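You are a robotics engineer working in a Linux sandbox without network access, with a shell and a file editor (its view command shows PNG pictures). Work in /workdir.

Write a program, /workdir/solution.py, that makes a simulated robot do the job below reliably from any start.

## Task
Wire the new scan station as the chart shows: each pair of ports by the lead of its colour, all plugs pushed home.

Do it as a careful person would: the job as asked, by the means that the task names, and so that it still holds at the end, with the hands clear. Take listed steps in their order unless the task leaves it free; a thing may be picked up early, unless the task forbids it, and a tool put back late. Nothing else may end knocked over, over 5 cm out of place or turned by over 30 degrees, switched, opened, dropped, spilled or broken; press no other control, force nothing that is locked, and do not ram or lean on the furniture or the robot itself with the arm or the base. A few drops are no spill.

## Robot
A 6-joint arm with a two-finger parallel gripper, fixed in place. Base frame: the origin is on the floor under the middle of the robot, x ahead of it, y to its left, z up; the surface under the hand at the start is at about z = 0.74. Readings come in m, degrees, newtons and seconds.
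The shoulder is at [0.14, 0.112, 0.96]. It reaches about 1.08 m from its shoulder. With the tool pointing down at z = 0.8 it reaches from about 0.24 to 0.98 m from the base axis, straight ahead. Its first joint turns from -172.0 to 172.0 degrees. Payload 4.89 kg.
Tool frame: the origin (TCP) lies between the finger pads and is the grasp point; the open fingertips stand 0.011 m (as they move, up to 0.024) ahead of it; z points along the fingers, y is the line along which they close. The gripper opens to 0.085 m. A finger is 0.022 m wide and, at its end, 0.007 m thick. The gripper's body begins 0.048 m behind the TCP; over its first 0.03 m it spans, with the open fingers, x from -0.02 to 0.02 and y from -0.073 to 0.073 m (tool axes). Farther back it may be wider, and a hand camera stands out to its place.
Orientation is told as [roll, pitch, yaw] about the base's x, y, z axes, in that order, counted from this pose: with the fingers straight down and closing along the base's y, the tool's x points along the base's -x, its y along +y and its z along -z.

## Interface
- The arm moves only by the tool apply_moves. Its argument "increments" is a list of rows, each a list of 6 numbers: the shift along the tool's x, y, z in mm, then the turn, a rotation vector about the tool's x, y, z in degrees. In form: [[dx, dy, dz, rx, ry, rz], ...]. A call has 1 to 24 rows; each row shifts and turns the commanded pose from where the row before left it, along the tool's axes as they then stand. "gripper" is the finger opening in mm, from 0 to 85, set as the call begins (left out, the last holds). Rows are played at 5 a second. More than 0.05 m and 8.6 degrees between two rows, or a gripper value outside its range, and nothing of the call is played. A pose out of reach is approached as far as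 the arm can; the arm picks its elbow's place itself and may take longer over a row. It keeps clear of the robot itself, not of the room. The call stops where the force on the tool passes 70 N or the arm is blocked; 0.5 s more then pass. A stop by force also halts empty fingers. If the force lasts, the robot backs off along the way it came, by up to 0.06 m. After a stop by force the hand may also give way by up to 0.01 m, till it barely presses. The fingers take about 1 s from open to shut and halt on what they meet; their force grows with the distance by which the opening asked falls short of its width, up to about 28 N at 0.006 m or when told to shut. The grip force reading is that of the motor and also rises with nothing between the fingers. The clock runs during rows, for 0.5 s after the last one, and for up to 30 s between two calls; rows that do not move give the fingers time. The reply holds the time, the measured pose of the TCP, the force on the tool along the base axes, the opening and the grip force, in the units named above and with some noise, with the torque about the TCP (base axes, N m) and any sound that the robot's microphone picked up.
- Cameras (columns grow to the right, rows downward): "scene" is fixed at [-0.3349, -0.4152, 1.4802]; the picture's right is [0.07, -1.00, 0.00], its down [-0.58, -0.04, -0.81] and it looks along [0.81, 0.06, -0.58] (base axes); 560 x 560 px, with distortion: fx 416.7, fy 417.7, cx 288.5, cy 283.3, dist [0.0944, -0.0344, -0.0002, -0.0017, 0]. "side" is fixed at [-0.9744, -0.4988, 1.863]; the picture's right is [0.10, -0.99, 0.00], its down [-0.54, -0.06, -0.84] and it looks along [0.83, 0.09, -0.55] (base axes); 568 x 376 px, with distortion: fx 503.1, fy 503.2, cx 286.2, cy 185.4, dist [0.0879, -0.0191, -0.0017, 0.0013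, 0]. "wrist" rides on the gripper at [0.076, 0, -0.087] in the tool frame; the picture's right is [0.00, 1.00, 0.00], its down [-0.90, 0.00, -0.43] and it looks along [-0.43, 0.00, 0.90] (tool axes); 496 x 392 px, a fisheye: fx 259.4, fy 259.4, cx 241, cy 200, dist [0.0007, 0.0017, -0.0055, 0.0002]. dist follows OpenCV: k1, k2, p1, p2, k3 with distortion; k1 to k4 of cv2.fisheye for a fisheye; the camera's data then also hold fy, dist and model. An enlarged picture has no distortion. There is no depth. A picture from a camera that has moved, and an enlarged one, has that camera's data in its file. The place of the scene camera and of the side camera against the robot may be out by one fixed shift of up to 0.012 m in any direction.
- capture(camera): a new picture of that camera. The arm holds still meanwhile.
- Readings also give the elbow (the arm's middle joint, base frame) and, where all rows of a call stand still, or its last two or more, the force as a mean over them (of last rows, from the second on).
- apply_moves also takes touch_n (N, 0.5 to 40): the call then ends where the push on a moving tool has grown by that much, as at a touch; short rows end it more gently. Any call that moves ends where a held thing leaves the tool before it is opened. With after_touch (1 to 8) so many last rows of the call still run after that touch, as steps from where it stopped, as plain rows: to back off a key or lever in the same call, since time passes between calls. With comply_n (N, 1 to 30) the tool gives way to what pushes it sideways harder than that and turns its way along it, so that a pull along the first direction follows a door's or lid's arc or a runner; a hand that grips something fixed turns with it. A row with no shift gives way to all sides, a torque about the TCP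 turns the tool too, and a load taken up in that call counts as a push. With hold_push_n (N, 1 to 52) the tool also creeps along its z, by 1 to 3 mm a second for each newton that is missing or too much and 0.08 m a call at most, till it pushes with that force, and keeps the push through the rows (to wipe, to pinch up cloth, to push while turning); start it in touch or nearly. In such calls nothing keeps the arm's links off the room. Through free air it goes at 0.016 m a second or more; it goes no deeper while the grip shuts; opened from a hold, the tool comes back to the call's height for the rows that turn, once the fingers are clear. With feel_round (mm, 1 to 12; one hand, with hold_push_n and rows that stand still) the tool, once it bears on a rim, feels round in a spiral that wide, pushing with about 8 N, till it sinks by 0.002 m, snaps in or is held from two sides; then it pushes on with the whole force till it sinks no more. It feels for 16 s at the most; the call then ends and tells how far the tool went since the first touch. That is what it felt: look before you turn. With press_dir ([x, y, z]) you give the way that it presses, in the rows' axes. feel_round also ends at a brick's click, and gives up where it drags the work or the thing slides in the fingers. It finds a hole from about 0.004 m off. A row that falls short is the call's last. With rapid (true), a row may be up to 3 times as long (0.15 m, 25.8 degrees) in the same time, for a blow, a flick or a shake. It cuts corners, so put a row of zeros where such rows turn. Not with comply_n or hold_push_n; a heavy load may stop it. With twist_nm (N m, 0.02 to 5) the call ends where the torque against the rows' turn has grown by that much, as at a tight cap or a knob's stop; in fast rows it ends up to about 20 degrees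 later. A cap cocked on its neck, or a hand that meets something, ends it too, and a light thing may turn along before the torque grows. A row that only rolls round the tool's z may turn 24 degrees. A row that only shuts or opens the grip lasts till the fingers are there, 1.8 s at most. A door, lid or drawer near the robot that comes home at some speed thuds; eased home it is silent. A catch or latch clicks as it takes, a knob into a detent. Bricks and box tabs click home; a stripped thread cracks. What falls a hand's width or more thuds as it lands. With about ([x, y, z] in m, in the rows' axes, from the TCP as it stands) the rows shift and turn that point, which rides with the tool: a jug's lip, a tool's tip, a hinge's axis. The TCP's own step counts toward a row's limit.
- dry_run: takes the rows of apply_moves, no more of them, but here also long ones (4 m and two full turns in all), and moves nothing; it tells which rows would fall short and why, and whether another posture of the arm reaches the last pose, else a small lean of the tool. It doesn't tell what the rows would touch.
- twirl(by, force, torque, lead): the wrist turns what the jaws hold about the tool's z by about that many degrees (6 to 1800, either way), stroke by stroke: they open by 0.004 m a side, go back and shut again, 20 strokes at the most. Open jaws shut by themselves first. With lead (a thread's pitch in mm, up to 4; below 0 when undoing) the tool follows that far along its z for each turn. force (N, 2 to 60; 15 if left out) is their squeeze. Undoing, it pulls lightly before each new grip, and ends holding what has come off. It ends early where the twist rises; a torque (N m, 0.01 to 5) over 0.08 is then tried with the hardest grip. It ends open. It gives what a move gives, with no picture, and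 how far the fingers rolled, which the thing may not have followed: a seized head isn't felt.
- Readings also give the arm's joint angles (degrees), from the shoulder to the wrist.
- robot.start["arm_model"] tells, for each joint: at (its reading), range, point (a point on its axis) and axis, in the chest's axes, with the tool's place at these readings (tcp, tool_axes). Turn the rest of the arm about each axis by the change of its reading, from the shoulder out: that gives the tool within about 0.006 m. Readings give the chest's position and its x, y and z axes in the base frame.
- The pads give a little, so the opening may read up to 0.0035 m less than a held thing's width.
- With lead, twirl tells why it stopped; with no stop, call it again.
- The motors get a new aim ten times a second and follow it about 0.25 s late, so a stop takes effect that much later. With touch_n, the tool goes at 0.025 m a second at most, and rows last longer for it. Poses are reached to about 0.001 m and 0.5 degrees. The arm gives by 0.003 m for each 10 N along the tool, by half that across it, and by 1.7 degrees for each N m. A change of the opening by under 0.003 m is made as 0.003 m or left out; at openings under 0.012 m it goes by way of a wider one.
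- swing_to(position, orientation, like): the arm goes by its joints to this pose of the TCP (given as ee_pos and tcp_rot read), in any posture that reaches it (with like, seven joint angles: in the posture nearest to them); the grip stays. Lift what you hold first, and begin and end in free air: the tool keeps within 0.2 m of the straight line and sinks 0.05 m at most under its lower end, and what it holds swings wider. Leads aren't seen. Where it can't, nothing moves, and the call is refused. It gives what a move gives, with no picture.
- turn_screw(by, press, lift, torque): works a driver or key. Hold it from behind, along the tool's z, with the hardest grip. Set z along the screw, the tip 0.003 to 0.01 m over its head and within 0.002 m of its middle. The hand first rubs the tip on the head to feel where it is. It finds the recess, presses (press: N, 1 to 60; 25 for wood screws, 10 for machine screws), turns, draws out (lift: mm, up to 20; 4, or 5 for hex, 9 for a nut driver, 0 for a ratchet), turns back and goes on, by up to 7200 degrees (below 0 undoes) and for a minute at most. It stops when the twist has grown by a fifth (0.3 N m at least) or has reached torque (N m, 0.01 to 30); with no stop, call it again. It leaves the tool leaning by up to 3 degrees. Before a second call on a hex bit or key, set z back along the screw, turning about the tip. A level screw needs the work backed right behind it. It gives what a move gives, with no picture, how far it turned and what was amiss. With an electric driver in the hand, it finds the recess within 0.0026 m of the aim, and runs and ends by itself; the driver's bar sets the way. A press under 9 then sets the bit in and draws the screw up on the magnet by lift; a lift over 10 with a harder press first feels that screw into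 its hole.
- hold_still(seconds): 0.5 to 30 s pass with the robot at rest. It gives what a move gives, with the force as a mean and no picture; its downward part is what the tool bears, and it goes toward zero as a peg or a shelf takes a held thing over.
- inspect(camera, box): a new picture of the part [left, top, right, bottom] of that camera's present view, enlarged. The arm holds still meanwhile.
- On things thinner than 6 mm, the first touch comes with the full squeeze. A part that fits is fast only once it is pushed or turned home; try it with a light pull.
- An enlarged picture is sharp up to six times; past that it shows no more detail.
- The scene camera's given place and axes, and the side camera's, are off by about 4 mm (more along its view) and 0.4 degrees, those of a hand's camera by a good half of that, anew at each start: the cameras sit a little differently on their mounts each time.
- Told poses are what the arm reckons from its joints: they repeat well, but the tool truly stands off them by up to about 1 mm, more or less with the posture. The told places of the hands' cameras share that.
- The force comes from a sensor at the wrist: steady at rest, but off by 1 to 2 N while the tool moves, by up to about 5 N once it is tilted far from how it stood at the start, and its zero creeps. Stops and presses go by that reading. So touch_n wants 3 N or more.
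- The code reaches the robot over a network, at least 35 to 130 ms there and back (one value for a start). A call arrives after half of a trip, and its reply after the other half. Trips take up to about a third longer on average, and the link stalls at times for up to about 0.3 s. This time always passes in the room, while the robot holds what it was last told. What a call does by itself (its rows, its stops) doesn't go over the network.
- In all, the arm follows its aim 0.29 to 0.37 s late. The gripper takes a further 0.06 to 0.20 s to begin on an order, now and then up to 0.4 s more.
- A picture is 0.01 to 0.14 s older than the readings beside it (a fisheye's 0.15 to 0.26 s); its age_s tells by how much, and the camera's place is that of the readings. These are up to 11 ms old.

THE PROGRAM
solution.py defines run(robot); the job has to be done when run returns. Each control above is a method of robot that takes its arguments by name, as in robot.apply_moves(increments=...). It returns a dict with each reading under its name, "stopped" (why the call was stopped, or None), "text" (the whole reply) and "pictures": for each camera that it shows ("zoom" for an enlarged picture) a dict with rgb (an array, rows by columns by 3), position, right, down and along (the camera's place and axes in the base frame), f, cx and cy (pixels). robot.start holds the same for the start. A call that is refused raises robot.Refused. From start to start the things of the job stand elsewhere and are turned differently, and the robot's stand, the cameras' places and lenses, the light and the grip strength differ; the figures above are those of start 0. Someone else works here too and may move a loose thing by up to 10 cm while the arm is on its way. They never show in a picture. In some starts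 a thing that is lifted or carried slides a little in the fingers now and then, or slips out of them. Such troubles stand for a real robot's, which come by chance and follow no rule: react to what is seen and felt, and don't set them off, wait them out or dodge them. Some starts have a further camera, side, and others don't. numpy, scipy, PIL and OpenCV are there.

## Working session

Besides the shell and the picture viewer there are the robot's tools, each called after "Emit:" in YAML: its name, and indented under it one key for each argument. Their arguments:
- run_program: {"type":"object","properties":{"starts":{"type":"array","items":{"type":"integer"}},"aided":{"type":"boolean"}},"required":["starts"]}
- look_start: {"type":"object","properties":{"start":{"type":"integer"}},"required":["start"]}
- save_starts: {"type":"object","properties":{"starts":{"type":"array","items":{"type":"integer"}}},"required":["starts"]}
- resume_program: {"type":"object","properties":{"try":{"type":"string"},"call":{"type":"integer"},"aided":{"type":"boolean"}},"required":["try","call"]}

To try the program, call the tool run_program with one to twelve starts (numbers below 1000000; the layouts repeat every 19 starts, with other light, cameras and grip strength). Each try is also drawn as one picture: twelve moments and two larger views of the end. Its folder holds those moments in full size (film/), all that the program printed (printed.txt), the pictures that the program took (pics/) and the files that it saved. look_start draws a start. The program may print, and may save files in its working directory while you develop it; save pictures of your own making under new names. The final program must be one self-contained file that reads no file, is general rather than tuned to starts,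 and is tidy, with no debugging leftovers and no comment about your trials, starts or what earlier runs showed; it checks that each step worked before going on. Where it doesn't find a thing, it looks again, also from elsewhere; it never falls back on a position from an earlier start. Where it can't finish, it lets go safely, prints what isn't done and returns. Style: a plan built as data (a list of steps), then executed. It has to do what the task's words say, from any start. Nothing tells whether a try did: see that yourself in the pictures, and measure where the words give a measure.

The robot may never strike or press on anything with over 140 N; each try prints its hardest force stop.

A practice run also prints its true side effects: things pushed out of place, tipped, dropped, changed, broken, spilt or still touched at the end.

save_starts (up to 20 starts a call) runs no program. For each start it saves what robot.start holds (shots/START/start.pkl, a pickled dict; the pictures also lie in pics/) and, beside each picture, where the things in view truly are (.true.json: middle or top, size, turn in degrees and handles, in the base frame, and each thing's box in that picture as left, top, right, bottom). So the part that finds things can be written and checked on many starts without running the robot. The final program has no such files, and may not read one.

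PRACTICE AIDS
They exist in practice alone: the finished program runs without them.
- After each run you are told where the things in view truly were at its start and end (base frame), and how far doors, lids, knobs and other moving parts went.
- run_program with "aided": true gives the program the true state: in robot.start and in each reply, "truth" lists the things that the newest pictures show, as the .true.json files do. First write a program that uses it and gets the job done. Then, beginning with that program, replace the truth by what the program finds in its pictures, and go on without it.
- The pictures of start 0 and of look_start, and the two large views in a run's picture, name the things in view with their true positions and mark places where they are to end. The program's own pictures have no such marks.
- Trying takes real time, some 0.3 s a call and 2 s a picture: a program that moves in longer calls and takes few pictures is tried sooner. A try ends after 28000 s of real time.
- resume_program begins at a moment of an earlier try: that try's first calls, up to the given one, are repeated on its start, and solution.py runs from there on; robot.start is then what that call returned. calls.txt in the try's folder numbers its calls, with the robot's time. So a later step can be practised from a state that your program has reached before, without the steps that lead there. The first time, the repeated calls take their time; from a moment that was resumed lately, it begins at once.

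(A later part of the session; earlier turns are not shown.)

```bash
cd /workdir && cat src/g_room.py
```

```text
# ------------------------------------------------------- room for the hand, and the order

PLAY = 8 * MM
CORD_GRIP = CABLE + 4 * MM
LEG = 162 * MM
CORD = 414 * MM

# Parts of the hand in mm: where each begins over the fingertips, how far it reaches ahead
# and behind, and how far it stands out beyond the face of a pad.
HAND_PARTS = np.array([(-5, 11, 11, 7), (6, 11, 11, 14), (40, 20, 20, 18), (50, 14, 14, 33),
                       (72, 20, 20, 52), (90, 38, 38, 30), (110, 65, 96, 32)]) * MM
FINGERS = HAND_PARTS[:2]


@dataclass(frozen=True)
class Way:
    """A way to grip: how far the hand leans, and whether its fingertips stay above cords on the table."""
    tilt: float
    raised: bool = False


PLUG_WAYS = (Way(12), Way(20), Way(12, True), Way(28), Way(20, True))
CORD_WAYS = (Way(0), Way(12), Way(24))


def grip_pose(thing, thickness, way):
    """Where the tool grips a plug or a cord."""
    tilt = way.tilt + max(np.degrees(np.arcsin(thing.R[2, 0])), 0)
    axes = hand_axes(yaw_of(thing.R), tilt)
    tip = thing([-2.5 * MM, 0, -0.22 * thickness])
    tip[2] = max(tip[2], (4.6 if way.raised else 1.1) * MM + 11 * MM * np.sin(np.radians(tilt)))
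    return Pose(tip - axes[:, 2] * FINGERTIP, axes)


def clearance(grip, width, points, parts):
    """How far the points are from the parts of the hand as it comes down, open, to a grip."""
    x, y, z = ((points - grip.p) @ grip.R).T
    low, ahead, behind, side = parts.T[..., None]
    gaps = np.max([-x - ahead, x - behind, abs(y) - (width + PLAY) / 2 - side, z + low - FINGERTIP], 0)
    return gaps.min(initial=0.1)


def housing_points():
    points = [(x, front, z) for left, right, front, _, top, _ in HOUSINGS
              for x in range(left, right + 1, 12) for z in (10, 40, top)]
    return np.array(points + [(x, 95, z) for x in range(-100, 101, 20) for z in (130, 180, 230)]) * MM


def tender_points(ports):
    """Points on plugged plugs and the cord right behind them, where a touch would lever them out."""
    points = [np.zeros((0, 3))]
    for port in ports:
        for along in np.arange(BODY / 2, -BODY / 2 - BOOT - 20 * MM, -7 * MM):
            side = port.kind.width / 2 if along > -BODY / 2 - MM else CABLE
            points.append(plug_at(port)([(along, across, 6 * MM) for across in (-side, side)]))
    return np.concatenate(points)


class Clutter:
    """Points on what is round a loose plug and a stretch of its cord.

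    loose is every other plug and cord, riding what of it lies across the plug, high what a
    fingertip cannot pass over, and fast what the hand must not touch at all.
    """

    def __init__(self, table, lead, plug, cord=()):
        self.loose, bodies = (np.concatenate([table.points(other, cords=cords) if other is not lead
                                              else table.points(lead, plug, cord, cords) for other in table.spots])
                              for cords in (True, False))
        x, y, _ = plug.inverse()(self.loose).T
        side = np.where(abs(x) < BODY / 2, lead.kind.width / 2 - MM, CABLE / 2)
        self.riding = self.loose[(x < BODY / 2 + lead.kind.tip) & (x > -BODY / 2 - BOOT) & (abs(y) < side)]
        self.high = np.r_[bodies, self.loose[cdist(self.loose, self.riding).min(1, initial=1) < 22 * MM]]
        self.fast = np.r_[housing_points(), tender_points(table.plugged)]

    def safety(self, grip, width):
        return clearance(grip, width, self.fast, HAND_PARTS) - 3 * MM

    def room(self, grip, width, raised=False):
        return min(clearance(grip, width, self.high if raised else self.loose, FINGERS), self.safety(grip, width))

    def choose(self, thing, width, thickness, ways):
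        """The first way that has room, or else the safe one with the most, and its room; None if none is safe."""
        grips = {way: grip_pose(thing, thickness, way) for way in ways}
        rooms = {way: self.room(grip, width, way.raised) for way, grip in grips.items() if self.safety(grip, width) > 0}
        way = max(rooms, key=lambda way: min(rooms[way], 1.5 * MM), default=None)
        return way, rooms.get(way, -np.inf)


def match_plugs(lead, plugs, plugged):
    """Gives each loose plug of a lead the open port on its side, so that the cord gets no twist."""
    ports = [port for port in lead.ports if port not in plugged]
    if len(plugs) == 2:
        left = plugs[0].R[:, 1] + plugs[1].R[:, 1]
        plugs = sorted(plugs, key=lambda plug: -plug.p @ left)
    elif plugs:
        ports = sorted(ports, key=lambda port: abs(port.x - plugs[0].p[0]))
    return dict(zip(ports, plugs))


def foreseen(lead, loose, plugged):
    """How a lead will lie once these of its ports are plugged: points on the cord that hangs
    from them, points on the rest of it, and the pose of its loose plug."""
    def line(*corners):
        return np.concatenate([np.linspace(a, b, int(np.linalg.norm(b - a) / (3 * MM)) + 2)
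                               for a, b in zip(corners, corners[1:])])

    boot, bend = (np.array([-BODY / 2 - BOOT - back, 0, 0]) for back in (0, 15 * MM))
    far = bend - [LEG, 0, 0]
    ends = [plug_at(port) for port in plugged]
    rest, plug = np.zeros((0, 3)), None
    if len(plugged) == 2:
        left, right = ends
        reach = (right.p[0] - left.p[0]) / 2 - 30 * MM
        depth = np.sqrt(max(LEG ** 2 - reach ** 2, 0))
        hanging = line(left(boot), left(bend), left(bend - [depth, reach, 0]),
                       right(bend - [depth, -reach, 0]), right(bend), right(boot))
    else:
        (end,), (port,) = ends, plugged
        pull = loose[port](far) - end(bend)
        hanging = line(end(boot), end(bend), end(bend) + LEG * unit(pull))
        plug = loose.get(lead.ports[1 - lead.ports.index(port)])
        if plug is not None:
            plug = plug.shifted(plug.R[:, 0] * 0.8 * max(0, np.linalg.norm(pull) - LEG - 70 * MM))
            rest = line(hanging[-1], plug(far), plug.p, *plug(box_corners(*np.outer([-1, 1], [BODY, lead.kind.width, 0]) / 2)))
            rest[:, 2] = CABLE
    hanging[:, 2] = cord_height(hanging, plugged)
    return hanging, rest, plug


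def wiring_order(leads, loose, table):
    """The order of the ports in which the hand is least hindered by cords and plugs.

    loose gives the pose of the plug for each port that is to be plugged.
    """
    housings = housing_points()

    @functools.cache
    def lie(lead, done):
        plugged = tuple(port for port in lead.ports if port in done or port in table.plugged)
        if not done:
            return table.points(lead), np.zeros((0, 3)), None, tender_points(plugged)
        return *foreseen(lead, loose, plugged), tender_points(plugged)

    @functools.cache
    def hindrance(lead, port, own, other, done):
        plug = lie(lead, own)[2] if own else loose[port]
        hanging, rest, _, tender = lie(other, done)
        if other is lead:
            cords, tender = hanging if own else table.points(lead, plug), np.r_[tender, housings]
        else:
            cords = np.r_[hanging, rest]
        width, costs = lead.kind.width, []
        for way in PLUG_WAYS[:2]:
            grip, ready = (grip_pose(pose, lead.kind.height, way) for pose in (plug, plug_at(port, 8 * MM)))
            gaps = [clearance(grip, width, cords, FINGERS), clearance(grip, width, tender, HAND_PARTS),
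                    clearance(ready, width, cords, FINGERS) if other is not lead else 0.1]
            costs.append(np.array([1, 2, 1]) @ (0.3 * ramp(np.array(gaps), 25 * MM, 0) ** 2
                                                + ramp(np.array(gaps), 4 * MM, -2 * MM)))
        return np.array(costs)

    @functools.cache
    def best(state):
        choices = []
        for k, (lead, own) in enumerate(zip(leads, state)):
            waiting = sum(len(done) + len(table.plugged.keys() & other.ports) == 1
                          for other, done in zip(leads, state) if other is not lead)
            for port in lead.ports:
                if port in loose and port not in own:
                    costs = sum(hindrance(lead, port, own, other, done) for other, done in zip(leads, state))
                    cost = min(costs + [0, 0.08]) + 0.08 * waiting
                    later, order = best((*state[:k], own | {port}, *state[k + 1:]))
                    choices.append((cost + later, ((lead, port, cost), *order)))
        return min(choices, key=lambda choice: choice[0], default=(0.0, ()))

    order = best((frozenset(),) * len(leads))[1]
    dbg("order", [(l.colour, p.name, round(float(c), 2)) for l, p, c in order])
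    return [(lead, port) for lead, port, _ in order]


@dataclass(frozen=True)
class Tug:
    """A grip on a cord, where it ends, what that is worth, and whether it has room and frees the plug."""
    grip: Pose
    end: Pose
    worth: float
    promising: bool
    info: tuple  # DEV


def choose_tug(lead, plug, table):
    """The best tug at a plug's cord for drawing the plug into the open, or None if none is safe."""
    cord = table.cord(lead, plug)
    clutter = Clutter(table, lead, plug, cord)
    anchors = [plug_at(port)([-BODY / 2 - BOOT, 0, 0]) for port in lead.ports if port in table.plugged]
    choices = []
    for k, piece in list(enumerate(cord))[2::2]:
        way, space = clutter.choose(piece, CORD_GRIP, CABLE, CORD_WAYS)
        if way is None:
            continue
        grip = grip_pose(piece, CABLE, way)
        for back, side in itertools.product(range(0, 81, 20), range(-75, 76, 15) if k <= 12 else [0]):
            shift = piece.R @ [-back * MM, side * MM, 0]
            end = grip.shifted(shift)
            taut = any(np.linalg.norm(piece.p + shift - anchor)
                       > max(CORD - (50 + 6 * k) * MM, np.linalg.norm(piece.p - anchor)) for anchor in anchors)
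            if taut or np.hypot(back, side) < 25 or clutter.safety(end, CORD_GRIP) < 2 * MM:
                continue
            moved = plug.shifted(plug.R @ [-back * MM, side * MM * (1 - k / 40), 0])
            gained = min(clutter.room(grip_pose(moved, lead.kind.height, PLUG_WAYS[0]), lead.kind.width),
                         moved.p[1] - TABLE_Y[0] - 40 * MM)
            worth = (min(gained, 12 * MM) + 2 * min(space, 2 * MM) + 0.3 * min(clutter.room(end, CORD_GRIP), 0)
                     - 0.04 * np.linalg.norm(shift) - 0.25 * MM * k)
            choices.append(Tug(grip, end, worth, space > 0 and gained > 0, (len(cord), k, back, side, way.tilt, round(space / MM, 1), round(gained / MM, 1))))
    if choices: dbg(" tug", max(choices, key=lambda tug: tug.worth).info)
    return max(choices, key=lambda tug: tug.worth, default=None)
```

```bash
cd /workdir && cat src/m_main.py
```

```text
# ------------------------------------------------------------------------------ the job

AHEAD = 90.0
CARRY_HEIGHT = 72 * MM
CLEAR_HEIGHT = 0.16
STIFFNESS = 3.1 / MM
HARDEST_PUSH = 38.0
TRIES_PER_PORT = 6
ROUNDS = 45


@dataclass(frozen=True)
class Step:
    """One step of a plan: a method of Job and its arguments."""
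    action: object
    arguments: tuple = ()


@dataclass(frozen=True)
class Approach:
    """How to take a plug: the poses that it may have, the way to grip it, and whether a cord lies on it."""
    poses: list
    way: Way
    covered: bool


class Job:
    """What is known of the station, and the steps that can be taken at it."""

    def __init__(self, robot):
        self.start = robot.start
        self.hand = Hand(robot)
        self.leads = []
        self.plugged = {}
        self.unseated = {}
        self.unchecked = set()
        self.tries = Counter()
        self.table = None

    def execute(self, plan):
        for step in plan:
            step.action(self, *step.arguments)

    def travel(self, goal, **options):
        """Goes to a pose by way of a height at which the hand is clear of everything."""
        hand = self.hand
        height = max(CLEAR_HEIGHT, min(hand.pose.p[2], goal.p[2]))
        ways = [hand.within_reach(pose.shifted(UP * (height - pose.p[2])))
                for pose in (hand.pose, goal) if pose.p[2] < height - 0.01]
        hand.go(*ways, goal, **options)

    def look_down(self, aim, distance, radius, below=-20):
        self.travel(self.hand.facing(np.array(aim), hand_axes(AHEAD, 0), distance, below))
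        return self.hand.zoom(np.array(aim), radius)

    # ---- getting to know the station

    def find_station(self):
        hand = self.hand
        views = [View(picture) for picture in self.start["pictures"].values()]
        for x in (0.0, -0.12, 0.12):
            station, _ = rough_station(views)
            hand.work_in(hand.base * station)
            hand.go(hand.facing([x, -0.02, 0], hand_axes(AHEAD, 0), 0.55), opening=0.085)
            view = hand.picture()
            views.append(view.at(hand.base.inverse() * view.pose))
            station, score = rough_station(views[-1:], station)
            dbg("rough", score)
            if score > 0.3:
                hand.work_in(hand.base * station)
                middle = np.array([x, 0, PORT_HEIGHT])
                hand.go(hand.facing(middle, hand_axes(AHEAD, 25), 0.3))
                row = match_row(hand.zoom(middle, 0.15), HERE)
                if row is not None:
                    return hand.work_in(row)
        raise Trouble("the station was not found")

    def measure_ports(self):
        hand = self.hand
        for distance in (0.26, 0.22):
            views, sightings = [], []
            for x, swing, tilt in ((-0.11, 0, 20), (-0.25, 30, 15), (-0.285, 0, 20), (-0.15, -30, 40),
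                                   (0.084, 0, 20), (0.15, 30, 40), (0.27, 0, 20), (0.22, -30, 15)):
                aim = np.array([x, 0, PORT_HEIGHT])
                hand.go(hand.facing(aim, hand_axes(AHEAD + swing, tilt), distance))
                views.append(hand.zoom(aim, 0.125))
                found = {port: find_port(views[-1], HERE, port, 7 * MM) for port in PORTS}
                sightings.append({port: views[-1].pixels(place) for port, place in found.items() if place is not None})
            station, fix, _ = adjust(HERE, views, sightings)
            hand.work_in(station)
            hand.fix = hand.fix * fix
            dbg("station", hand.base.inverse().p / MM, yaw_of(hand.base.inverse().R), "fix", hand.fix.p / MM, np.degrees(Rotation.from_matrix(hand.fix.R).as_rotvec()), "rot", [len(s) for s in sightings])
            if sum(map(len, sightings)) >= 2 * len(PORTS):
                return
        raise Trouble("the ports could not be measured")

    def read_chart(self):
        hand = self.hand
        for aside, tilt, distance, radius in ((0, 40, 0.5, 0.25), (0, 35, 0.55, 0.34),
                                              (-0.1, 40, 0.55, 0.34), (0.1, 45, 0.55, 0.34)):
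            aim = CHART + [aside, 0, 0]
            self.travel(hand.facing(aim, hand_axes(AHEAD, tilt), distance, -4))
            costs = chart_costs(hand.zoom(aim, radius))
            self.leads = [] if costs is None else chart_leads(costs) or []
            dbg("chart", [(l.colour, l.ports[0].name, l.ports[1].name) for l in self.leads])
            if self.leads:
                return
        raise Trouble("the chart could not be read")

    def survey(self, aside, below):
        """Maps the table; returns the map and the loose plug for each open port whose plug shows."""
        places = sorted((0.33, 0.02, -0.3), reverse=self.hand.pose.p[0] > 0)
        views = [self.look_down((x + aside, -0.15, 0), 0.45, 0.2, below) for x in places]
        table, loose = TableMap(views, self.leads, self.plugged), {}
        self.table = table.table
        for lead in self.leads:
            loose.update(match_plugs(lead, table.plugs(lead, self.elusive(lead)), self.plugged))
        return table, {port: plug for port, plug in loose.items() if self.tries[port] < TRIES_PER_PORT}

    def elusive(self, lead):
        return any(self.tries[port] > 1 for port in lead.ports if port not in self.plugged)

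    def check_ports(self):
        """Looks at the ports that are in doubt, to see which plugs are home."""
        if "pop" in self.hand.heard:
            self.hand.heard.discard("pop")
            self.unchecked |= set(self.plugged)
        for middle in sorted((-0.256, 0.0, 0.264), reverse=self.hand.pose.p[0] > 0):
            jobs = [(lead, port) for lead in self.leads for port in lead.ports
                    if port in self.unchecked and abs(port.x - middle) < 0.1]
            view = self.look_down((middle, -0.06, 0), 0.3, 0.115) if jobs else None
            for lead, port in jobs:
                plug, gap = self.plug_in_port(view, lead, port)
                if port not in self.plugged or gap > 1.5 * MM:
                    plug, gap = self.plug_in_port(self.look_down(plug_at(port).p, 0.2, 0.04, -15), lead, port)
                if port not in self.plugged or gap > 2 * MM:
                    self.plugged.pop(port, None)
                    if plug is not None:
                        self.unseated[port] = plug
                self.unchecked.discard(port)

    def plug_in_port(self, view, lead, port):
        """The pose of the plug that a view shows in a port, or None, and how far it stands out."""
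        picture = PlugPicture(view, lead, self.table, FRONT)
        plug, support = fit_plug(picture, plug_at(port), IN_PORT)
        dbg(" in port", port.name, (plug.p - plug_at(port).p) / MM, ANG(plug.R), support); SHOW(picture, plug)
        return (plug, plug_at(port).p[1] - plug.p[1]) if support > 0.55 else (None, np.inf)

    # ---- handling a plug

    def examine(self, lead, near):
        """Looks at a loose plug from above; returns its pose, the map round it, and the camera's place."""
        view = self.look_down((near[0], min(near[1] - 0.02, -0.06), 0), 0.3, 0.115)
        table = TableMap([view], self.leads, self.plugged)
        plugs = table.plugs(lead, self.elusive(lead))
        if not plugs:
            raise Trouble(f"the {lead.colour} plug is not where it was")
        guess = min(plugs, key=lambda plug: np.linalg.norm(plug.p - near))
        picture = PlugPicture(view, lead, table.table)
        plug, support = fit_plug(picture, guess, FROM_ABOVE)
        dbg(" above", plug.p / MM, ANG(plug.R), support, "moved", (plug.p - near) / MM); SHOW(picture, plug)
        if len(set(lead.ports) - set(self.plugged)) > 1 and np.linalg.norm(plug.p - near) > 25 * MM:
            raise Trouble(f"the {lead.colour} lead has moved")
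        self.table = table.table
        return plug if support > 0.4 else guess, table, view.pose.p

    def descend(self, grip, short):
        """Lowers the open fingers to a grip, feeling for anything that stops them more than short of it."""
        hand = self.hand
        hand.go(grip.nudged([0, 0, -16, 0, 0, 0]), step=CARRY, within=1 * MM)
        hand.play(hand.rows([grip], 4 * MM) + [STILL] * 2, touch_n=6)
        dbg(" landed", hand.stopped is None, (hand.pose.p - grip.p) / MM)
        if np.linalg.norm(hand.pose.p - grip.p) > short:
            raise Trouble("a finger landed on something")

    def let_go(self, width):
        """Opens the fingers a little and draws them up along their length."""
        hand = self.hand
        hand.grip(width + PLAY)
        hand.go(hand.pose.nudged([0, 0, -48, 0, 0, 0]), step=CARRY)

    def tug(self, grip, end):
        """Takes a lead by its cord and draws it over the table."""
        hand = self.hand
        self.travel(grip.nudged([0, 0, -48, 0, 0, 0]), opening=CORD_GRIP + PLAY)
        try:
            self.descend(grip, 2 * MM)
            hand.grip(0)
            dbg(" cord", hand.opening / MM)
            if hand.opening < 1 * MM:
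                raise Trouble("the fingers missed the cord")
            hand.go(grip.shifted(7 * MM * UP), end.shifted(7 * MM * UP), end.shifted(3 * MM * UP), step=CAREFUL)
        finally:
            self.let_go(CORD_GRIP)

    def clear_plug(self, lead, near, stubborn):
        """Finds a loose plug and draws it into the open if need be; returns how to take it."""
        for tugs in range(4):
            plug, table, eye = self.examine(lead, near)
            clutter = Clutter(table, lead, plug)
            way, space = clutter.choose(plug, lead.kind.width, lead.kind.height, PLUG_WAYS)
            dbg(" room", way, space / MM, "riding", len(clutter.riding))
            urgent = way is None or (stubborn and tugs == 0)
            tug = choose_tug(lead, plug, table) if tugs < 3 and (urgent or space <= 0) else None
            if tug is None or not (urgent or tug.promising):
                break
            self.tug(tug.grip, tug.end)
            near = plug.p + tug.end.p - tug.grip.p
        if way is None:
            raise Trouble(f"there is no room to grip the {lead.colour} plug")
        return Approach(propped(plug, eye), way, len(clutter.riding) > 0)

    def pick(self, lead, approach):
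        """Grips a plug after a close look; returns its pose in the tool's frame."""
        hand, kind, way, plug = self.hand, lead.kind, approach.way, approach.poses[0]
        self.travel(grip_pose(plug, kind.height, way).nudged([0, 0, -48, 0, 0, 0]), opening=kind.width + PLAY)
        picture = PlugPicture(hand.zoom(plug.p, 0.036), lead, self.table)
        plug, support = best_fit(picture, approach.poses, ON_TABLE)
        dbg(" close", plug.p / MM, ANG(plug.R), support); fit_plug(picture, plug, ON_TABLE); SHOW(picture, plug)
        if support < 0.55:
            raise Trouble(f"the {lead.colour} plug does not show clearly")
        self.descend(grip_pose(plug, kind.height, way), (2 if way.raised else 4.5) * MM)
        hand.grip(0)
        held = hand.pose.inverse() * plug
        dbg(" grip", hand.opening / MM, held.p / MM)
        if abs(hand.opening - kind.width) > 1.5 * MM:
            raise Trouble("the fingers do not hold the plug alone")
        if approach.covered:
            hand.go(hand.pose.shifted(1 * MM * UP - 25 * MM * unit(plug.R[:, 0] * [1, 1, 0])), step=CAREFUL)
        ahead = unit(held.R[:, 0] * [1, 0, 1])
        return Pose(held.p * [1, 0, 1], np.array([ahead, [0, 1, 0], np.cross(ahead, [0, 1, 0])]).T)

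    def holds(self, kind):
        return abs(self.hand.opening - kind.width) < 3 * MM

    def carry(self, held, goal):
        """Takes the held plug back from the fronts, over the other plugs and down to a pose."""
        hand = self.hand
        plug = hand.pose * held
        back = plug.shifted([0, min(0, -45 * MM - plug.p[1]), 0])
        over = Pose(np.array([goal.p[0], min(goal.p[1], -60 * MM), CARRY_HEIGHT]), goal.R)
        path = back, back.shifted(UP * (CARRY_HEIGHT - back.p[2])), over, goal
        hand.go(*[pose * held.inverse() for pose in path], step=CARRY)

    def measure_held(self, lead, port, held):
        """Measures how the plug sits in the fingers; returns that pose and the picture."""
        hand = self.hand
        guess = hand.pose * held
        view = hand.zoom(guess([4 * MM, 0, 0]), 0.03)
        picture = PlugPicture(view, lead, self.table, SIDES)
        plug, support = best_fit(picture, [guess.nudged([0, 0, 0, 0, droop, 0]) for droop in (0, 20, -20)], IN_HAND)
        change = guess.inverse() * plug  # DEV
        dbg(" held", change.p / MM, ANG(change.R), support); fit_plug(picture, plug, IN_HAND); SHOW(picture, plug)
        if not self.holds(lead.kind) or support < 0.6:
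            raise Trouble(f"the {lead.colour} plug does not show in the fingers")
        seat = hand.pose.inverse() * plug
        home = plug_at(port) * seat.inverse()
        firm = seat.p[0] > -12 * MM and seat.p[2] < FINGERTIP + 4.5 * MM
        fits = 7 < np.degrees(np.arcsin(home.R[1, 2])) < 45 and home([-11 * MM, 0, FINGERTIP])[1] < -1.5 * MM
        if not (firm and fits):
            raise Trouble(f"the {lead.colour} plug has slid in the fingers")
        return seat, view

    def push_home(self, kind, held):
        """Pushes the plug into the port ahead of it, eases off, and tells whether it snapped home."""
        hand = self.hand
        free = hand.force
        hand.heard.discard("snap")

        def depth():
            return (hand.pose * held)([BODY / 2 + kind.tip, 0, 0])[1]

        def push():
            return (free - hand.force)[1]

        hand.shift([0, 8 * MM, 0], 2 * MM)
        dbg(" push", depth() / MM, hand.force - free, hand.heard)
        entered = push() < 9 or depth() > 3 * MM
        for _ in range(9):
            if "snap" in hand.heard or not entered or push() > HARDEST_PUSH - 3 or depth() > kind.tip + 4 * MM:
                break
            hand.shift([0, min(5 * MM, (HARDEST_PUSH - push()) / STIFFNESS), 0], 2 * MM)
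            dbg(" push", depth() / MM, hand.force - free, hand.heard)
        for _ in range(3):
            if push() < 4:
                break
            hand.shift([0, (2 - push()) / STIFFNESS, 0], 4 * MM)
            dbg(" ease", depth() / MM, hand.force - free, hand.heard)
        return "snap" in hand.heard

    def insert(self, lead, port, held):
        hand = self.hand
        self.carry(held, plug_at(port, 16 * MM))
        for lift in (0, 1.2 * MM, -1.2 * MM):
            held, view = self.measure_held(lead, port, held)
            seen = find_port(view, HERE, port, 2.5 * MM)
            offset = lift * UP + (0 if seen is None else seen - port_place(port))
            dbg(" port", seen is not None, offset / MM)
            hand.go(plug_at(port, 3 * MM).shifted(offset) * held.inverse(), step=CAREFUL, within=0.35 * MM)
            self.unchecked.add(port)
            if self.push_home(lead.kind, held):
                self.plugged[port] = lead.colour
                self.unchecked.discard(port)
                return
            hand.go(plug_at(port, 16 * MM) * held.inverse(), step=CAREFUL)
        raise Trouble(f"the {lead.colour} plug does not go into {port.name}")

    def lay_down(self, lead, held, place):
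        """Puts the held plug back on the table, feeling for it."""
        hand = self.hand
        goal = lying([place.p[0], min(place.p[1], -80 * MM)], yaw_of(place.R), lead.kind.height)
        self.carry(held, goal.shifted(18 * MM * UP))
        hand.shift(-17.5 * MM * UP, 4 * MM, touch_n=4)

    def plug_in(self, lead, port, approach):
        """Takes a plug to its port; if that fails, leaves it on the table."""
        held = None
        try:
            held = self.pick(lead, approach)
            self.insert(lead, port, held)
        except Trouble:
            if held is not None and self.holds(lead.kind):
                self.lay_down(lead, held, approach.poses[0])
            raise
        finally:
            self.let_go(lead.kind.width)

    # ---- the steps of the wiring

    def connect(self, lead, port, near):
        dbg("==", lead.colour, port.name, near / MM)
        self.tries[port] += 1
        self.plug_in(lead, port, self.clear_plug(lead, near, stubborn=self.tries[port] in (3, 5)))

    def reseat(self, lead, port):
        dbg("==", lead.colour, port.name, "reseat")
        self.tries[port] += 1
        self.unchecked.add(port)
        self.plug_in(lead, port, Approach([self.unseated.pop(port)], PLUG_WAYS[0], False))

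    def open_ports(self):
        return [(lead, port) for lead in self.leads for port in lead.ports
                if port not in self.plugged and self.tries[port] < TRIES_PER_PORT]

    def wiring_plan(self):
        """The steps that are left as things lie now: unseated plugs first, or else the loose ones."""
        ports = self.open_ports()
        plan = [Step(Job.reseat, (lead, port)) for lead, port in ports if port in self.unseated]
        if plan:
            return plan
        surveys = []
        for aside, below in ((0.0, -22), (0.1, -10), (-0.1, -16)):
            surveys.append(self.survey(aside, below))
            table, loose = max(surveys, key=lambda survey: len(survey[1]))
            if len(loose) == len(ports):
                break
        if not loose:
            self.tries.update(port for _, port in ports)
            raise Trouble("a loose plug does not show")
        return [Step(Job.connect, (lead, port, loose[port].p)) for lead, port in wiring_order(self.leads, loose, table)]

    def wire(self):
        """Takes the first step of a fresh plan until a look at all ports leaves nothing to be tried."""
        for _ in range(ROUNDS):
            try:
                if not self.open_ports():
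                    self.unchecked |= set(self.plugged)
                self.check_ports()
                if not self.open_ports():
                    return
                self.execute(self.wiring_plan()[:1])
            except Trouble as trouble:
                print(f"Trying again: {trouble}.")
                dbg("TROUBLE", trouble)

    def stand_clear(self):
        self.travel(self.hand.facing(np.array([0, -0.15, 0]), hand_axes(AHEAD, 0), 0.45, -22))


PLAN = (Step(Job.find_station), Step(Job.measure_ports), Step(Job.read_chart), Step(Job.wire), Step(Job.stand_clear))


def run(robot):
    job = Job(robot)
    try:
        job.execute(PLAN)
    except Trouble as trouble:
        print(f"Stopped: {trouble}.")
    missing = [port.name for port in PORTS if port not in job.plugged]
    print("Not plugged: " + ", ".join(missing) if missing else "All plugs are home.")
```

```bash
cd /workdir && cat src/e_chart.py; cat sv.py t12.py pic.py summ.py mkresume.py tmp/e1.py; ls runs | tail -20
```

```text
# --------------------------------------------------------------------- reading the chart

CHART = np.array([0.32, 0.26, 0.17])
ROW_PITCH = 0.303


def chart_bars(rgb):
    """For each colour, the left and right end of its bar in an upright picture of the chart."""
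    bright = rgb[grey(rgb) > np.percentile(grey(rgb), 85)]
    tint, _ = tint_and_shade(blur(rgb, 1.0), np.median(bright, 0) + 1)
    bars = {}
    for colour in TINTS:
        mask = (tinted(tint, colour) * (np.linalg.norm(tint, axis=-1) > 0.6 * np.linalg.norm(TINTS[colour]))) > 0.5
        count, labels, stats, _ = cv2.connectedComponentsWithStats(mask.astype(np.uint8))
        slim = [k for k in range(1, count) if stats[k, 2] > 40 and 3.5 < stats[k, 2] / stats[k, 3] < 7]
        if not slim:
            return None
        points = np.argwhere(labels == max(slim, key=lambda k: stats[k, 4]))[:, ::-1]
        way = np.linalg.eigh(np.cov(points.T))[1][:, 1]
        way, middle = way * np.sign(way[0]), points.mean(0)
        bars[colour] = middle + np.outer(np.percentile((points - middle) @ way, [0.5, 99.5]), way)
    ends = np.array(list(bars.values()))
    length = np.median(np.linalg.norm(ends[:, 1] - ends[:, 0], axis=1))
    heights = ends[..., 1].mean(1)
    rows = np.rint((heights - heights.min()) / (ROW_PITCH * length)).astype(int)
    if len(set(rows)) < len(rows) or rows.max() >= len(COLOURS):
        return None
    pitch, first = np.polyfit(rows, ends.reshape(len(rows), -1), 1).reshape(2, 2, 2)
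    others = [first + row * pitch for row in range(rows.max() + 1 - len(COLOURS), len(COLOURS)) if row not in rows]

    def contrast(bar):
        patch = chart_patch(grey(rgb), bar, 0.25, 0.75)
        return patch[abs(np.arange(len(patch)) - len(patch) // 2) < 2].mean() / patch[[6, 7, -8, -7]].mean()

    bars = {colour: first + row * pitch for colour, row in zip(bars, rows)}
    return {**bars, "black": min(others, key=contrast), "white": max(others, key=contrast)}


def chart_patch(image, bar, start, stop):
    """The part of a bar's row between two places, counted in lengths of the bar from its left end."""
    along, across = np.meshgrid(np.arange(start, stop, 1 / 128), np.arange(-16, 17) / 128)
    way = bar[1] - bar[0]
    return sample(image, bar[0] + along[..., None] * way + across[..., None] * [-way[1], way[0]])


def writing(ink):
    """A label's two words, each cut to its letters and brought to one size, column by column."""
    rows, cols = (np.nonzero(profile > share * profile.max())[0]
                  for profile, share in ((ink.mean(1), 0.3), (ink.max(0), 0.45)))
    words = np.split(cols, [np.argmax(np.diff(cols)) + 1])
    words = [cv2.resize(ink[rows[0]:rows[-1] + 1, word[0]:word[-1] + 1], (width, 16), interpolation=cv2.INTER_AREA)
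             for word, width in zip(words, (80, 40))]
    return blur(np.hstack(words), 0.8).T


def lettering(name):
    """A port's name as the chart would print it, whose figure one stands on a foot."""
    canvas = Image.new("L", (700, 100))
    draw = ImageDraw.Draw(canvas)
    draw.text((10, 10), name.replace(" ", "  "), fill=255, font=ImageFont.load_default(64), stroke_width=2)
    if name.endswith("1"):
        _, _, right, bottom = canvas.getbbox()
        draw.rectangle([right - 22, bottom - 9, right + 10, bottom - 1], fill=255)
    return writing(blur(np.asarray(canvas, np.float32) / 255, 2.0))


def unlikeness(label, letters):
    """How far a label is from a lettering whose letters may stretch a little."""
    costs = np.sum((label[:, None] - letters[None]) ** 2, 2)
    totals = costs[0] + np.r_[0, 1, np.full(len(costs) - 2, np.inf)]
    for column in costs[1:]:
        before = np.r_[np.inf, np.inf, totals]
        totals = column + np.min([before[2:] + 0.4, before[1:-1], before[:-2] + 0.4], 0)
    return totals[-2:].min()


def chart_costs(view):
    """How unlike each port's name the two labels of each colour are, or None if the chart does not show."""
    rgb = np.ascontiguousarray(view.rgb[::-1, ::-1])
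    bars = chart_bars(rgb)
    if bars is None:
        return None
    costs, names = [], [lettering(port.name) for port in PORTS]
    for colour, span in itertools.product(COLOURS, ((-1.37, -0.035), (1.035, 2.37))):
        patch = chart_patch(grey(rgb), bars[colour], *span)
        dark, light = np.percentile(patch, [4, 75])
        ink = ramp(patch, 0.9 * light, min(dark, 0.75 * light))
        ink[:, ndimage.maximum_filter1d(np.minimum(ink[0], ink[-1]), 7) > 0.25] = 0
        if np.sum(ink.max(0) > 0.8) < 30:
            return None
        label = writing(ink)
        LABELS.append(label.T)  # DEV
        costs.append([unlikeness(label, name) for name in names])
    return np.array(costs)


def chart_leads(costs):
    """The leads that the labels name, or None if they cannot be told for sure."""
    _, chosen = linear_sum_assignment(costs)
    own = costs[:, chosen]
    swapped = own + own.T - np.diag(own)[:, None] - np.diag(own) + np.diag(np.full(len(own), np.inf))
    pairs = [tuple(PORTS[k] for k in sorted(pair)) for pair in chosen.reshape(-1, 2)]
    dbg("chart margin", swapped.min(), "worst", np.diag(own).max())
    if swapped.min() < 20 or any(left.kind is not right.kind for left, right in pairs):
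        return None
    return [Lead(colour, pair) for colour, pair in zip(COLOURS, pairs)]
"""orthophoto of each survey of a run: python3 sv.py RUN [out]"""
import os,sys,rp,re,numpy as np,cv2
from lib import *
from mont import mont
def frame(d):
    m=re.search(r'station \[(.*?)\] (\S+) fix \[(.*?)\](?: \[(.*?)\] rot)?',open(d+('/dbg.txt' if os.path.exists(d+'/dbg.txt') else '/printed.txt')).read())
    st=Pose(np.array(m[1].split(),float)*MM,turn('z',float(m[2]))); fix=HERE.nudged([*map(float,m[3].split()),*(map(float,m[4].split()) if m[4] else (0,0,0))])
    return st,fix
def views(d):
    st,fix=frame(d); log=rp.load(d); out={}
    for i,(n,kw,r) in enumerate(log):
        if i and r.get('pictures'):
            p=list(r['pictures'].values())[0]
            if p['file']: out[i]=(p,st.inverse()*View(dict(p,rgb=np.zeros((2,2,3)))).pose*fix)
    return out
def view(e): return View(rp.fill({'pictures':{'a':e[0]}})['pictures']['a'],e[1])
def ortho(V,h=0.009):
    shape=(400,1180); corner=np.array([-.56,-.37,h]); im=np.zeros((*shape,3),np.float32); best=np.full(shape,9.0); X=corner[0]+np.arange(shape[1])*MM
    for v in V:
        a,ok=v.plane(corner,np.array([MM,0,0]),np.array([0,MM,0]),shape); d=np.where(ok,abs(X-v.pose.p[0]),9); t=d<best; im[t]=a[t]; best=np.minimum(best,d)
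    return np.clip(im[::-1]*1.3,0,255).astype(np.uint8).copy()
def surveys(d):
    A=views(d); S=[i for i,e in A.items() if 0.42<e[1].p[2]<0.47 and 'zoom' in e[0]['file'] and abs(e[1].R[2,2])>0.9]
    G=[]
    for i in S:
        if G and i-G[-1][-1]<=3 and len(G[-1])<3: G[-1].append(i)
        else: G.append([i])
    return A,G
if __name__=='__main__':
    d=sys.argv[1]; A,G=surveys(d); ims=[]
    sel=[int(x) for x in sys.argv[2].split(',')] if len(sys.argv)>2 else range(len(G))
    for g in [G[k] for k in sel]:
        im=ortho([view(A[i]) for i in g]); cv2.putText(im,f'c{g[-1]}',(5,390),0,0.9,(255,0,255),2); ims.append(im)
    print(G); mont(ims,'tmp/sv.png',2,0.8)
# grip and tug choice, and port check, on recorded tries
import sys,re,lib,time
from sv import *
from t10 import leads,P
lib.dbg=lambda *a: print('    ',*a) if a[0]==' tug' else None
for d in sys.argv[1:]:
    A=views(d); L=open(d+('/dbg.txt' if os.path.exists(d+'/dbg.txt') else '/printed.txt')).read().split('\n'); plugged={}; seen=set(); gaps=[]
    for ln in L:
        m=re.match(r'\[c(\d+) t\d+\] == (\w+) ([A-Z0-9 ]+?) \[',ln)
        if m: lead=[l for l in leads if l.colour==m[2]][0]; port=P[m[3]]
        if 'snap' in ln: plugged[port]=lead.colour
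        m=re.match(r'\[c(\d+) t\d+\]  above \[(.*?)\] \[(.*?)\] (\S+)',ln)
        if m:
            c=int(m[1]); plug=Pose(np.array(m[2].split(),float)*MM,Rotation.from_euler('ZYX',np.array(m[3].split(),float),degrees=True).as_matrix())
            key=tuple(np.round(plug.p*200))
            if key in seen: continue
            seen.add(key); T=TableMap([view(A[c])],leads,plugged); table=T.table; C=Clutter(T,lead,plug); way,sp=C.choose(plug,lead.kind.width,lead.kind.height,PLUG_WAYS)
            if way!=PLUG_WAYS[0] or sp<0 or len(C.riding):
                print(d[5:],c,lead.colour,np.round(plug.p/MM),way,round(sp/MM,1),len(C.riding)); t=time.time()
                if sp<=0: choose_tug(lead,plug,T)
        m=re.match(r'\[c(\d+) t\d+\]  in port ([A-Z0-9 ]+?) \[(.*?)\]',ln)
        if m and '009' in d:
            pt=P[m[2]]; l=[l for l in leads if pt in l.ports][0]; p,s=fit_plug(PlugPicture(view(A[int(m[1])]),l,table,FRONT),plug_at(pt),IN_PORT); gaps.append((round((p.p-plug_at(pt).p)[1]/MM,1),round(s,2)))
    print(np.array(gaps).T)
"""python3 pic.py RUN call,call,.. [size] [cols] -> tmp/m.png (pictures turned upright)"""
import sys,rp,cv2,numpy as np
from mont import mont
d=sys.argv[1]; log=rp.load(d); S=int(sys.argv[3]) if len(sys.argv)>3 else 450; ims=[]
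for c in map(int,sys.argv[2].split(',')):
    while not log[c][2].get('pictures'): c-=1
    im=cv2.imread(list(log[c][2]['pictures'].values())[0]['file'])[::-1,::-1,::-1]
    im=np.clip(255*(cv2.resize(im,(S,S),interpolation=cv2.INTER_AREA)*1.3/255)**0.8,0,255).astype(np.uint8).copy(); cv2.putText(im,f'c{c}',(3,16),0,0.6,(255,0,255),2); ims.append(im)
mont(ims,'tmp/m.png',int(sys.argv[4]) if len(sys.argv)>4 else 4,1)
"""unusual lines of the debug logs"""
import sys,re,numpy as np
for d in sys.argv[1:]:
    L=open(d+'/dbg.txt').read().split('\n'); out=[]; cur=''; gaps=[]; sup=dict(above=[],close=[],held=[]); snaps=[]; order=''; lastpush=None
    for ln in L:
        m=re.match(r'\[c(\d+) t(\d+)\] (.*)',ln)
        if not m: continue
        c,t=m[1],m[3].strip(); nums=lambda s:[float(x) for x in re.findall(r'-?\d+\.?\d*(?:e[-+]\d+)?',s)]
        if t.startswith('=='): cur=t[3:]; order+=cur.split()[0][:3]+' '; continue
        flag=False
        k=t.split()[0]
        if k in sup: s=nums(t)[6]; sup[k].append(s); flag=s<0.85
        if k=='held': v=nums(t); flag|=max(map(abs,v[:3]))>1.6 or max(map(abs,v[3:6]))>2.5
        if k=='close': v=nums(t); flag|=abs(v[4])>6 or abs(v[5])>6
        if k=='above': v=nums(t); flag|=np.hypot(v[7],v[8])>8
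        if k=='room': flag='tilt=12, raised=False' not in t or nums(t)[-2]<0 or nums(t)[-1]>0
        if k in('tug','cord','TROUBLE'): flag=True
        if k=='landed': flag='False' in t
        if k=='port': flag='False' in t or abs(nums(t)[0])>0.8 or abs(nums(t)[2])>1.1
        if k=='push':
            if 'snap' in t: snaps.append(-nums(t)[2])
            flag=abs(nums(t)[2])>25 or 'pop' in t
        if t.startswith('in port'):
            v=nums(t[t.index('['):]); gaps.append(v[1]); flag=abs(v[1])>1.4 or v[6]<0.75
        if flag: out.append(f'   c{c} {re.sub(r" +"," ",cur)[:34]}: {re.sub(r" +"," ",t).replace("np.float64","")[:100]}')
    print(d[5:],order,'| gaps',min(gaps,default=0),max(gaps,default=0),'| min support',[min(v,default=0) for v in sup.values()],'| snaps',len(snaps))
    print('\n'.join(out))
"""python3 mkresume.py RUN body.py : solution.py = lib + state of RUN + body (defines exp(job))"""
import sys,json,rp,sv,numpy as np
from scipy.spatial.transform import Rotation
d=sys.argv[1]; st,fix=sv.frame(d); s=rp.load(d)[0][2]; s.pop('text',None); s['pictures']={'wrist':s['pictures']['wrist']}
code=f'''
_START = _json.loads({json.dumps(s)!r})
def _run(robot):
    now = robot.start
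    _START["pictures"]["wrist"]["rgb"] = np.zeros((392, 496, 3)); robot.start = _START
    job = Job(robot); hand = job.hand
    hand.work_in(Pose(np.array({st.p.tolist()}), np.array({st.R.tolist()}))); hand.fix = Pose(np.array({fix.p.tolist()}), np.array({fix.R.tolist()}))
    dbg("station", hand.base.inverse().p / MM, yaw_of(hand.base.inverse().R), "fix", hand.fix.p / MM, np.degrees(Rotation.from_matrix(hand.fix.R).as_rotvec()), "rot")
    hand.play([STILL])
    P = {{p.name: p for p in PORTS}}
    job.leads = [Lead(c,(P[a],P[b])) for c,a,b in [("black","PRINTER DC","POWER A"),("blue","PRINTER USB","TERMINAL 1"),("red","POWER B","TERMINAL DC"),("green","TERMINAL 3","SCANNER USB"),("yellow","TERMINAL LAN","NETWORK LAN"),("white","TERMINAL 2","SCALE USB")]]
    exp(job, P)
'''
open('solution.py','w').write(open('lib.py').read()+code+open(sys.argv[2]).read())
def exp(job, P):
    hand = job.hand
    job.plugged = {p: l.colour for l in job.leads for p in l.ports}
    table, _ = job.survey(); job.table = table.table
    def lead_of(port): return [l for l in job.leads if port in l.ports][0]
    def cord_at(port, back):
        lead = lead_of(port)
        t = TableMap([job.look_down(port.x, -0.09, 0.3, 0.115)], job.leads, job.plugged); pts = t.points(lead)
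        y = -BODY - BOOT - back
        near = pts[(abs(pts[:, 1] - y) < 3 * MM) & (abs(pts[:, 0] - port.x) < 0.045)]
        return np.array([np.median(near[:, 0]), y, 0])
    def tool(tip): 
        axes = hand_axes(AHEAD, 0); return Pose(tip - axes[:, 2] * FINGERTIP, axes)
    def trial(port, back, side):
        c = cord_at(port, back + 6 * MM) - [0, 5 * MM, 0]
        if side:
            c = c - [np.sign(side) * 19 * MM, 0, 0]
        job.travel(tool(c + 0.055 * UP), opening=0); f0 = hand.force.copy(); hand.heard.clear(); out = []
        if side:
            hand.go(tool(c + 0.012 * UP), step=CARRY)
            for k in range(1, 5):
                hand.go(tool(c + 0.012 * UP + [np.sign(side) * (3 + 5 * k) * MM, 0, 0]), step=CAREFUL); out.append((5 * k, np.round(hand.force - f0, 1).tolist(), set(hand.heard)))
                if hand.heard: break
            hand.go(tool(c + 0.012 * UP), step=CAREFUL)
        else:
            for z in (32, 24, 16, 10, 5):
                hand.go(tool(c + z * MM * UP), step=CAREFUL); out.append((z, np.round(hand.force - f0, 1).tolist(), set(hand.heard)))
                if hand.heard: break
            hand.picture()
        hand.go(tool(c + 0.06 * UP), step=CARRY)
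        dbg("trial", port.name, back / MM, side, out, hand.heard)
        return "pop" in hand.heard
    for name, side in (("NETWORK LAN", -1), ("PRINTER DC", 1)):
        for back in (30, 15, 3):
            if trial(P[name], back * MM, side): break
    for name in ("SCANNER USB", "POWER A", "TERMINAL LAN"):
        for back in (55, 42, 30, 20, 10):
            if trial(P[name], back * MM, 0): break
    job.travel(tool(np.array([0, -0.1, 0.2])), opening=0.085)
    job.unchecked |= set(job.plugged)
    job.wire(); job.stand_clear()
    print([p.name for p in PORTS if p not in job.plugged])
007_start0
008_start0
008_start14
009_start0
009_start14
009_start15
009_start8
010_start14
011_start0
011_start1
011_start10
011_start11
011_start12
011_start2
011_start3
011_start4
011_start5
011_start6
011_start7
011_start9
```

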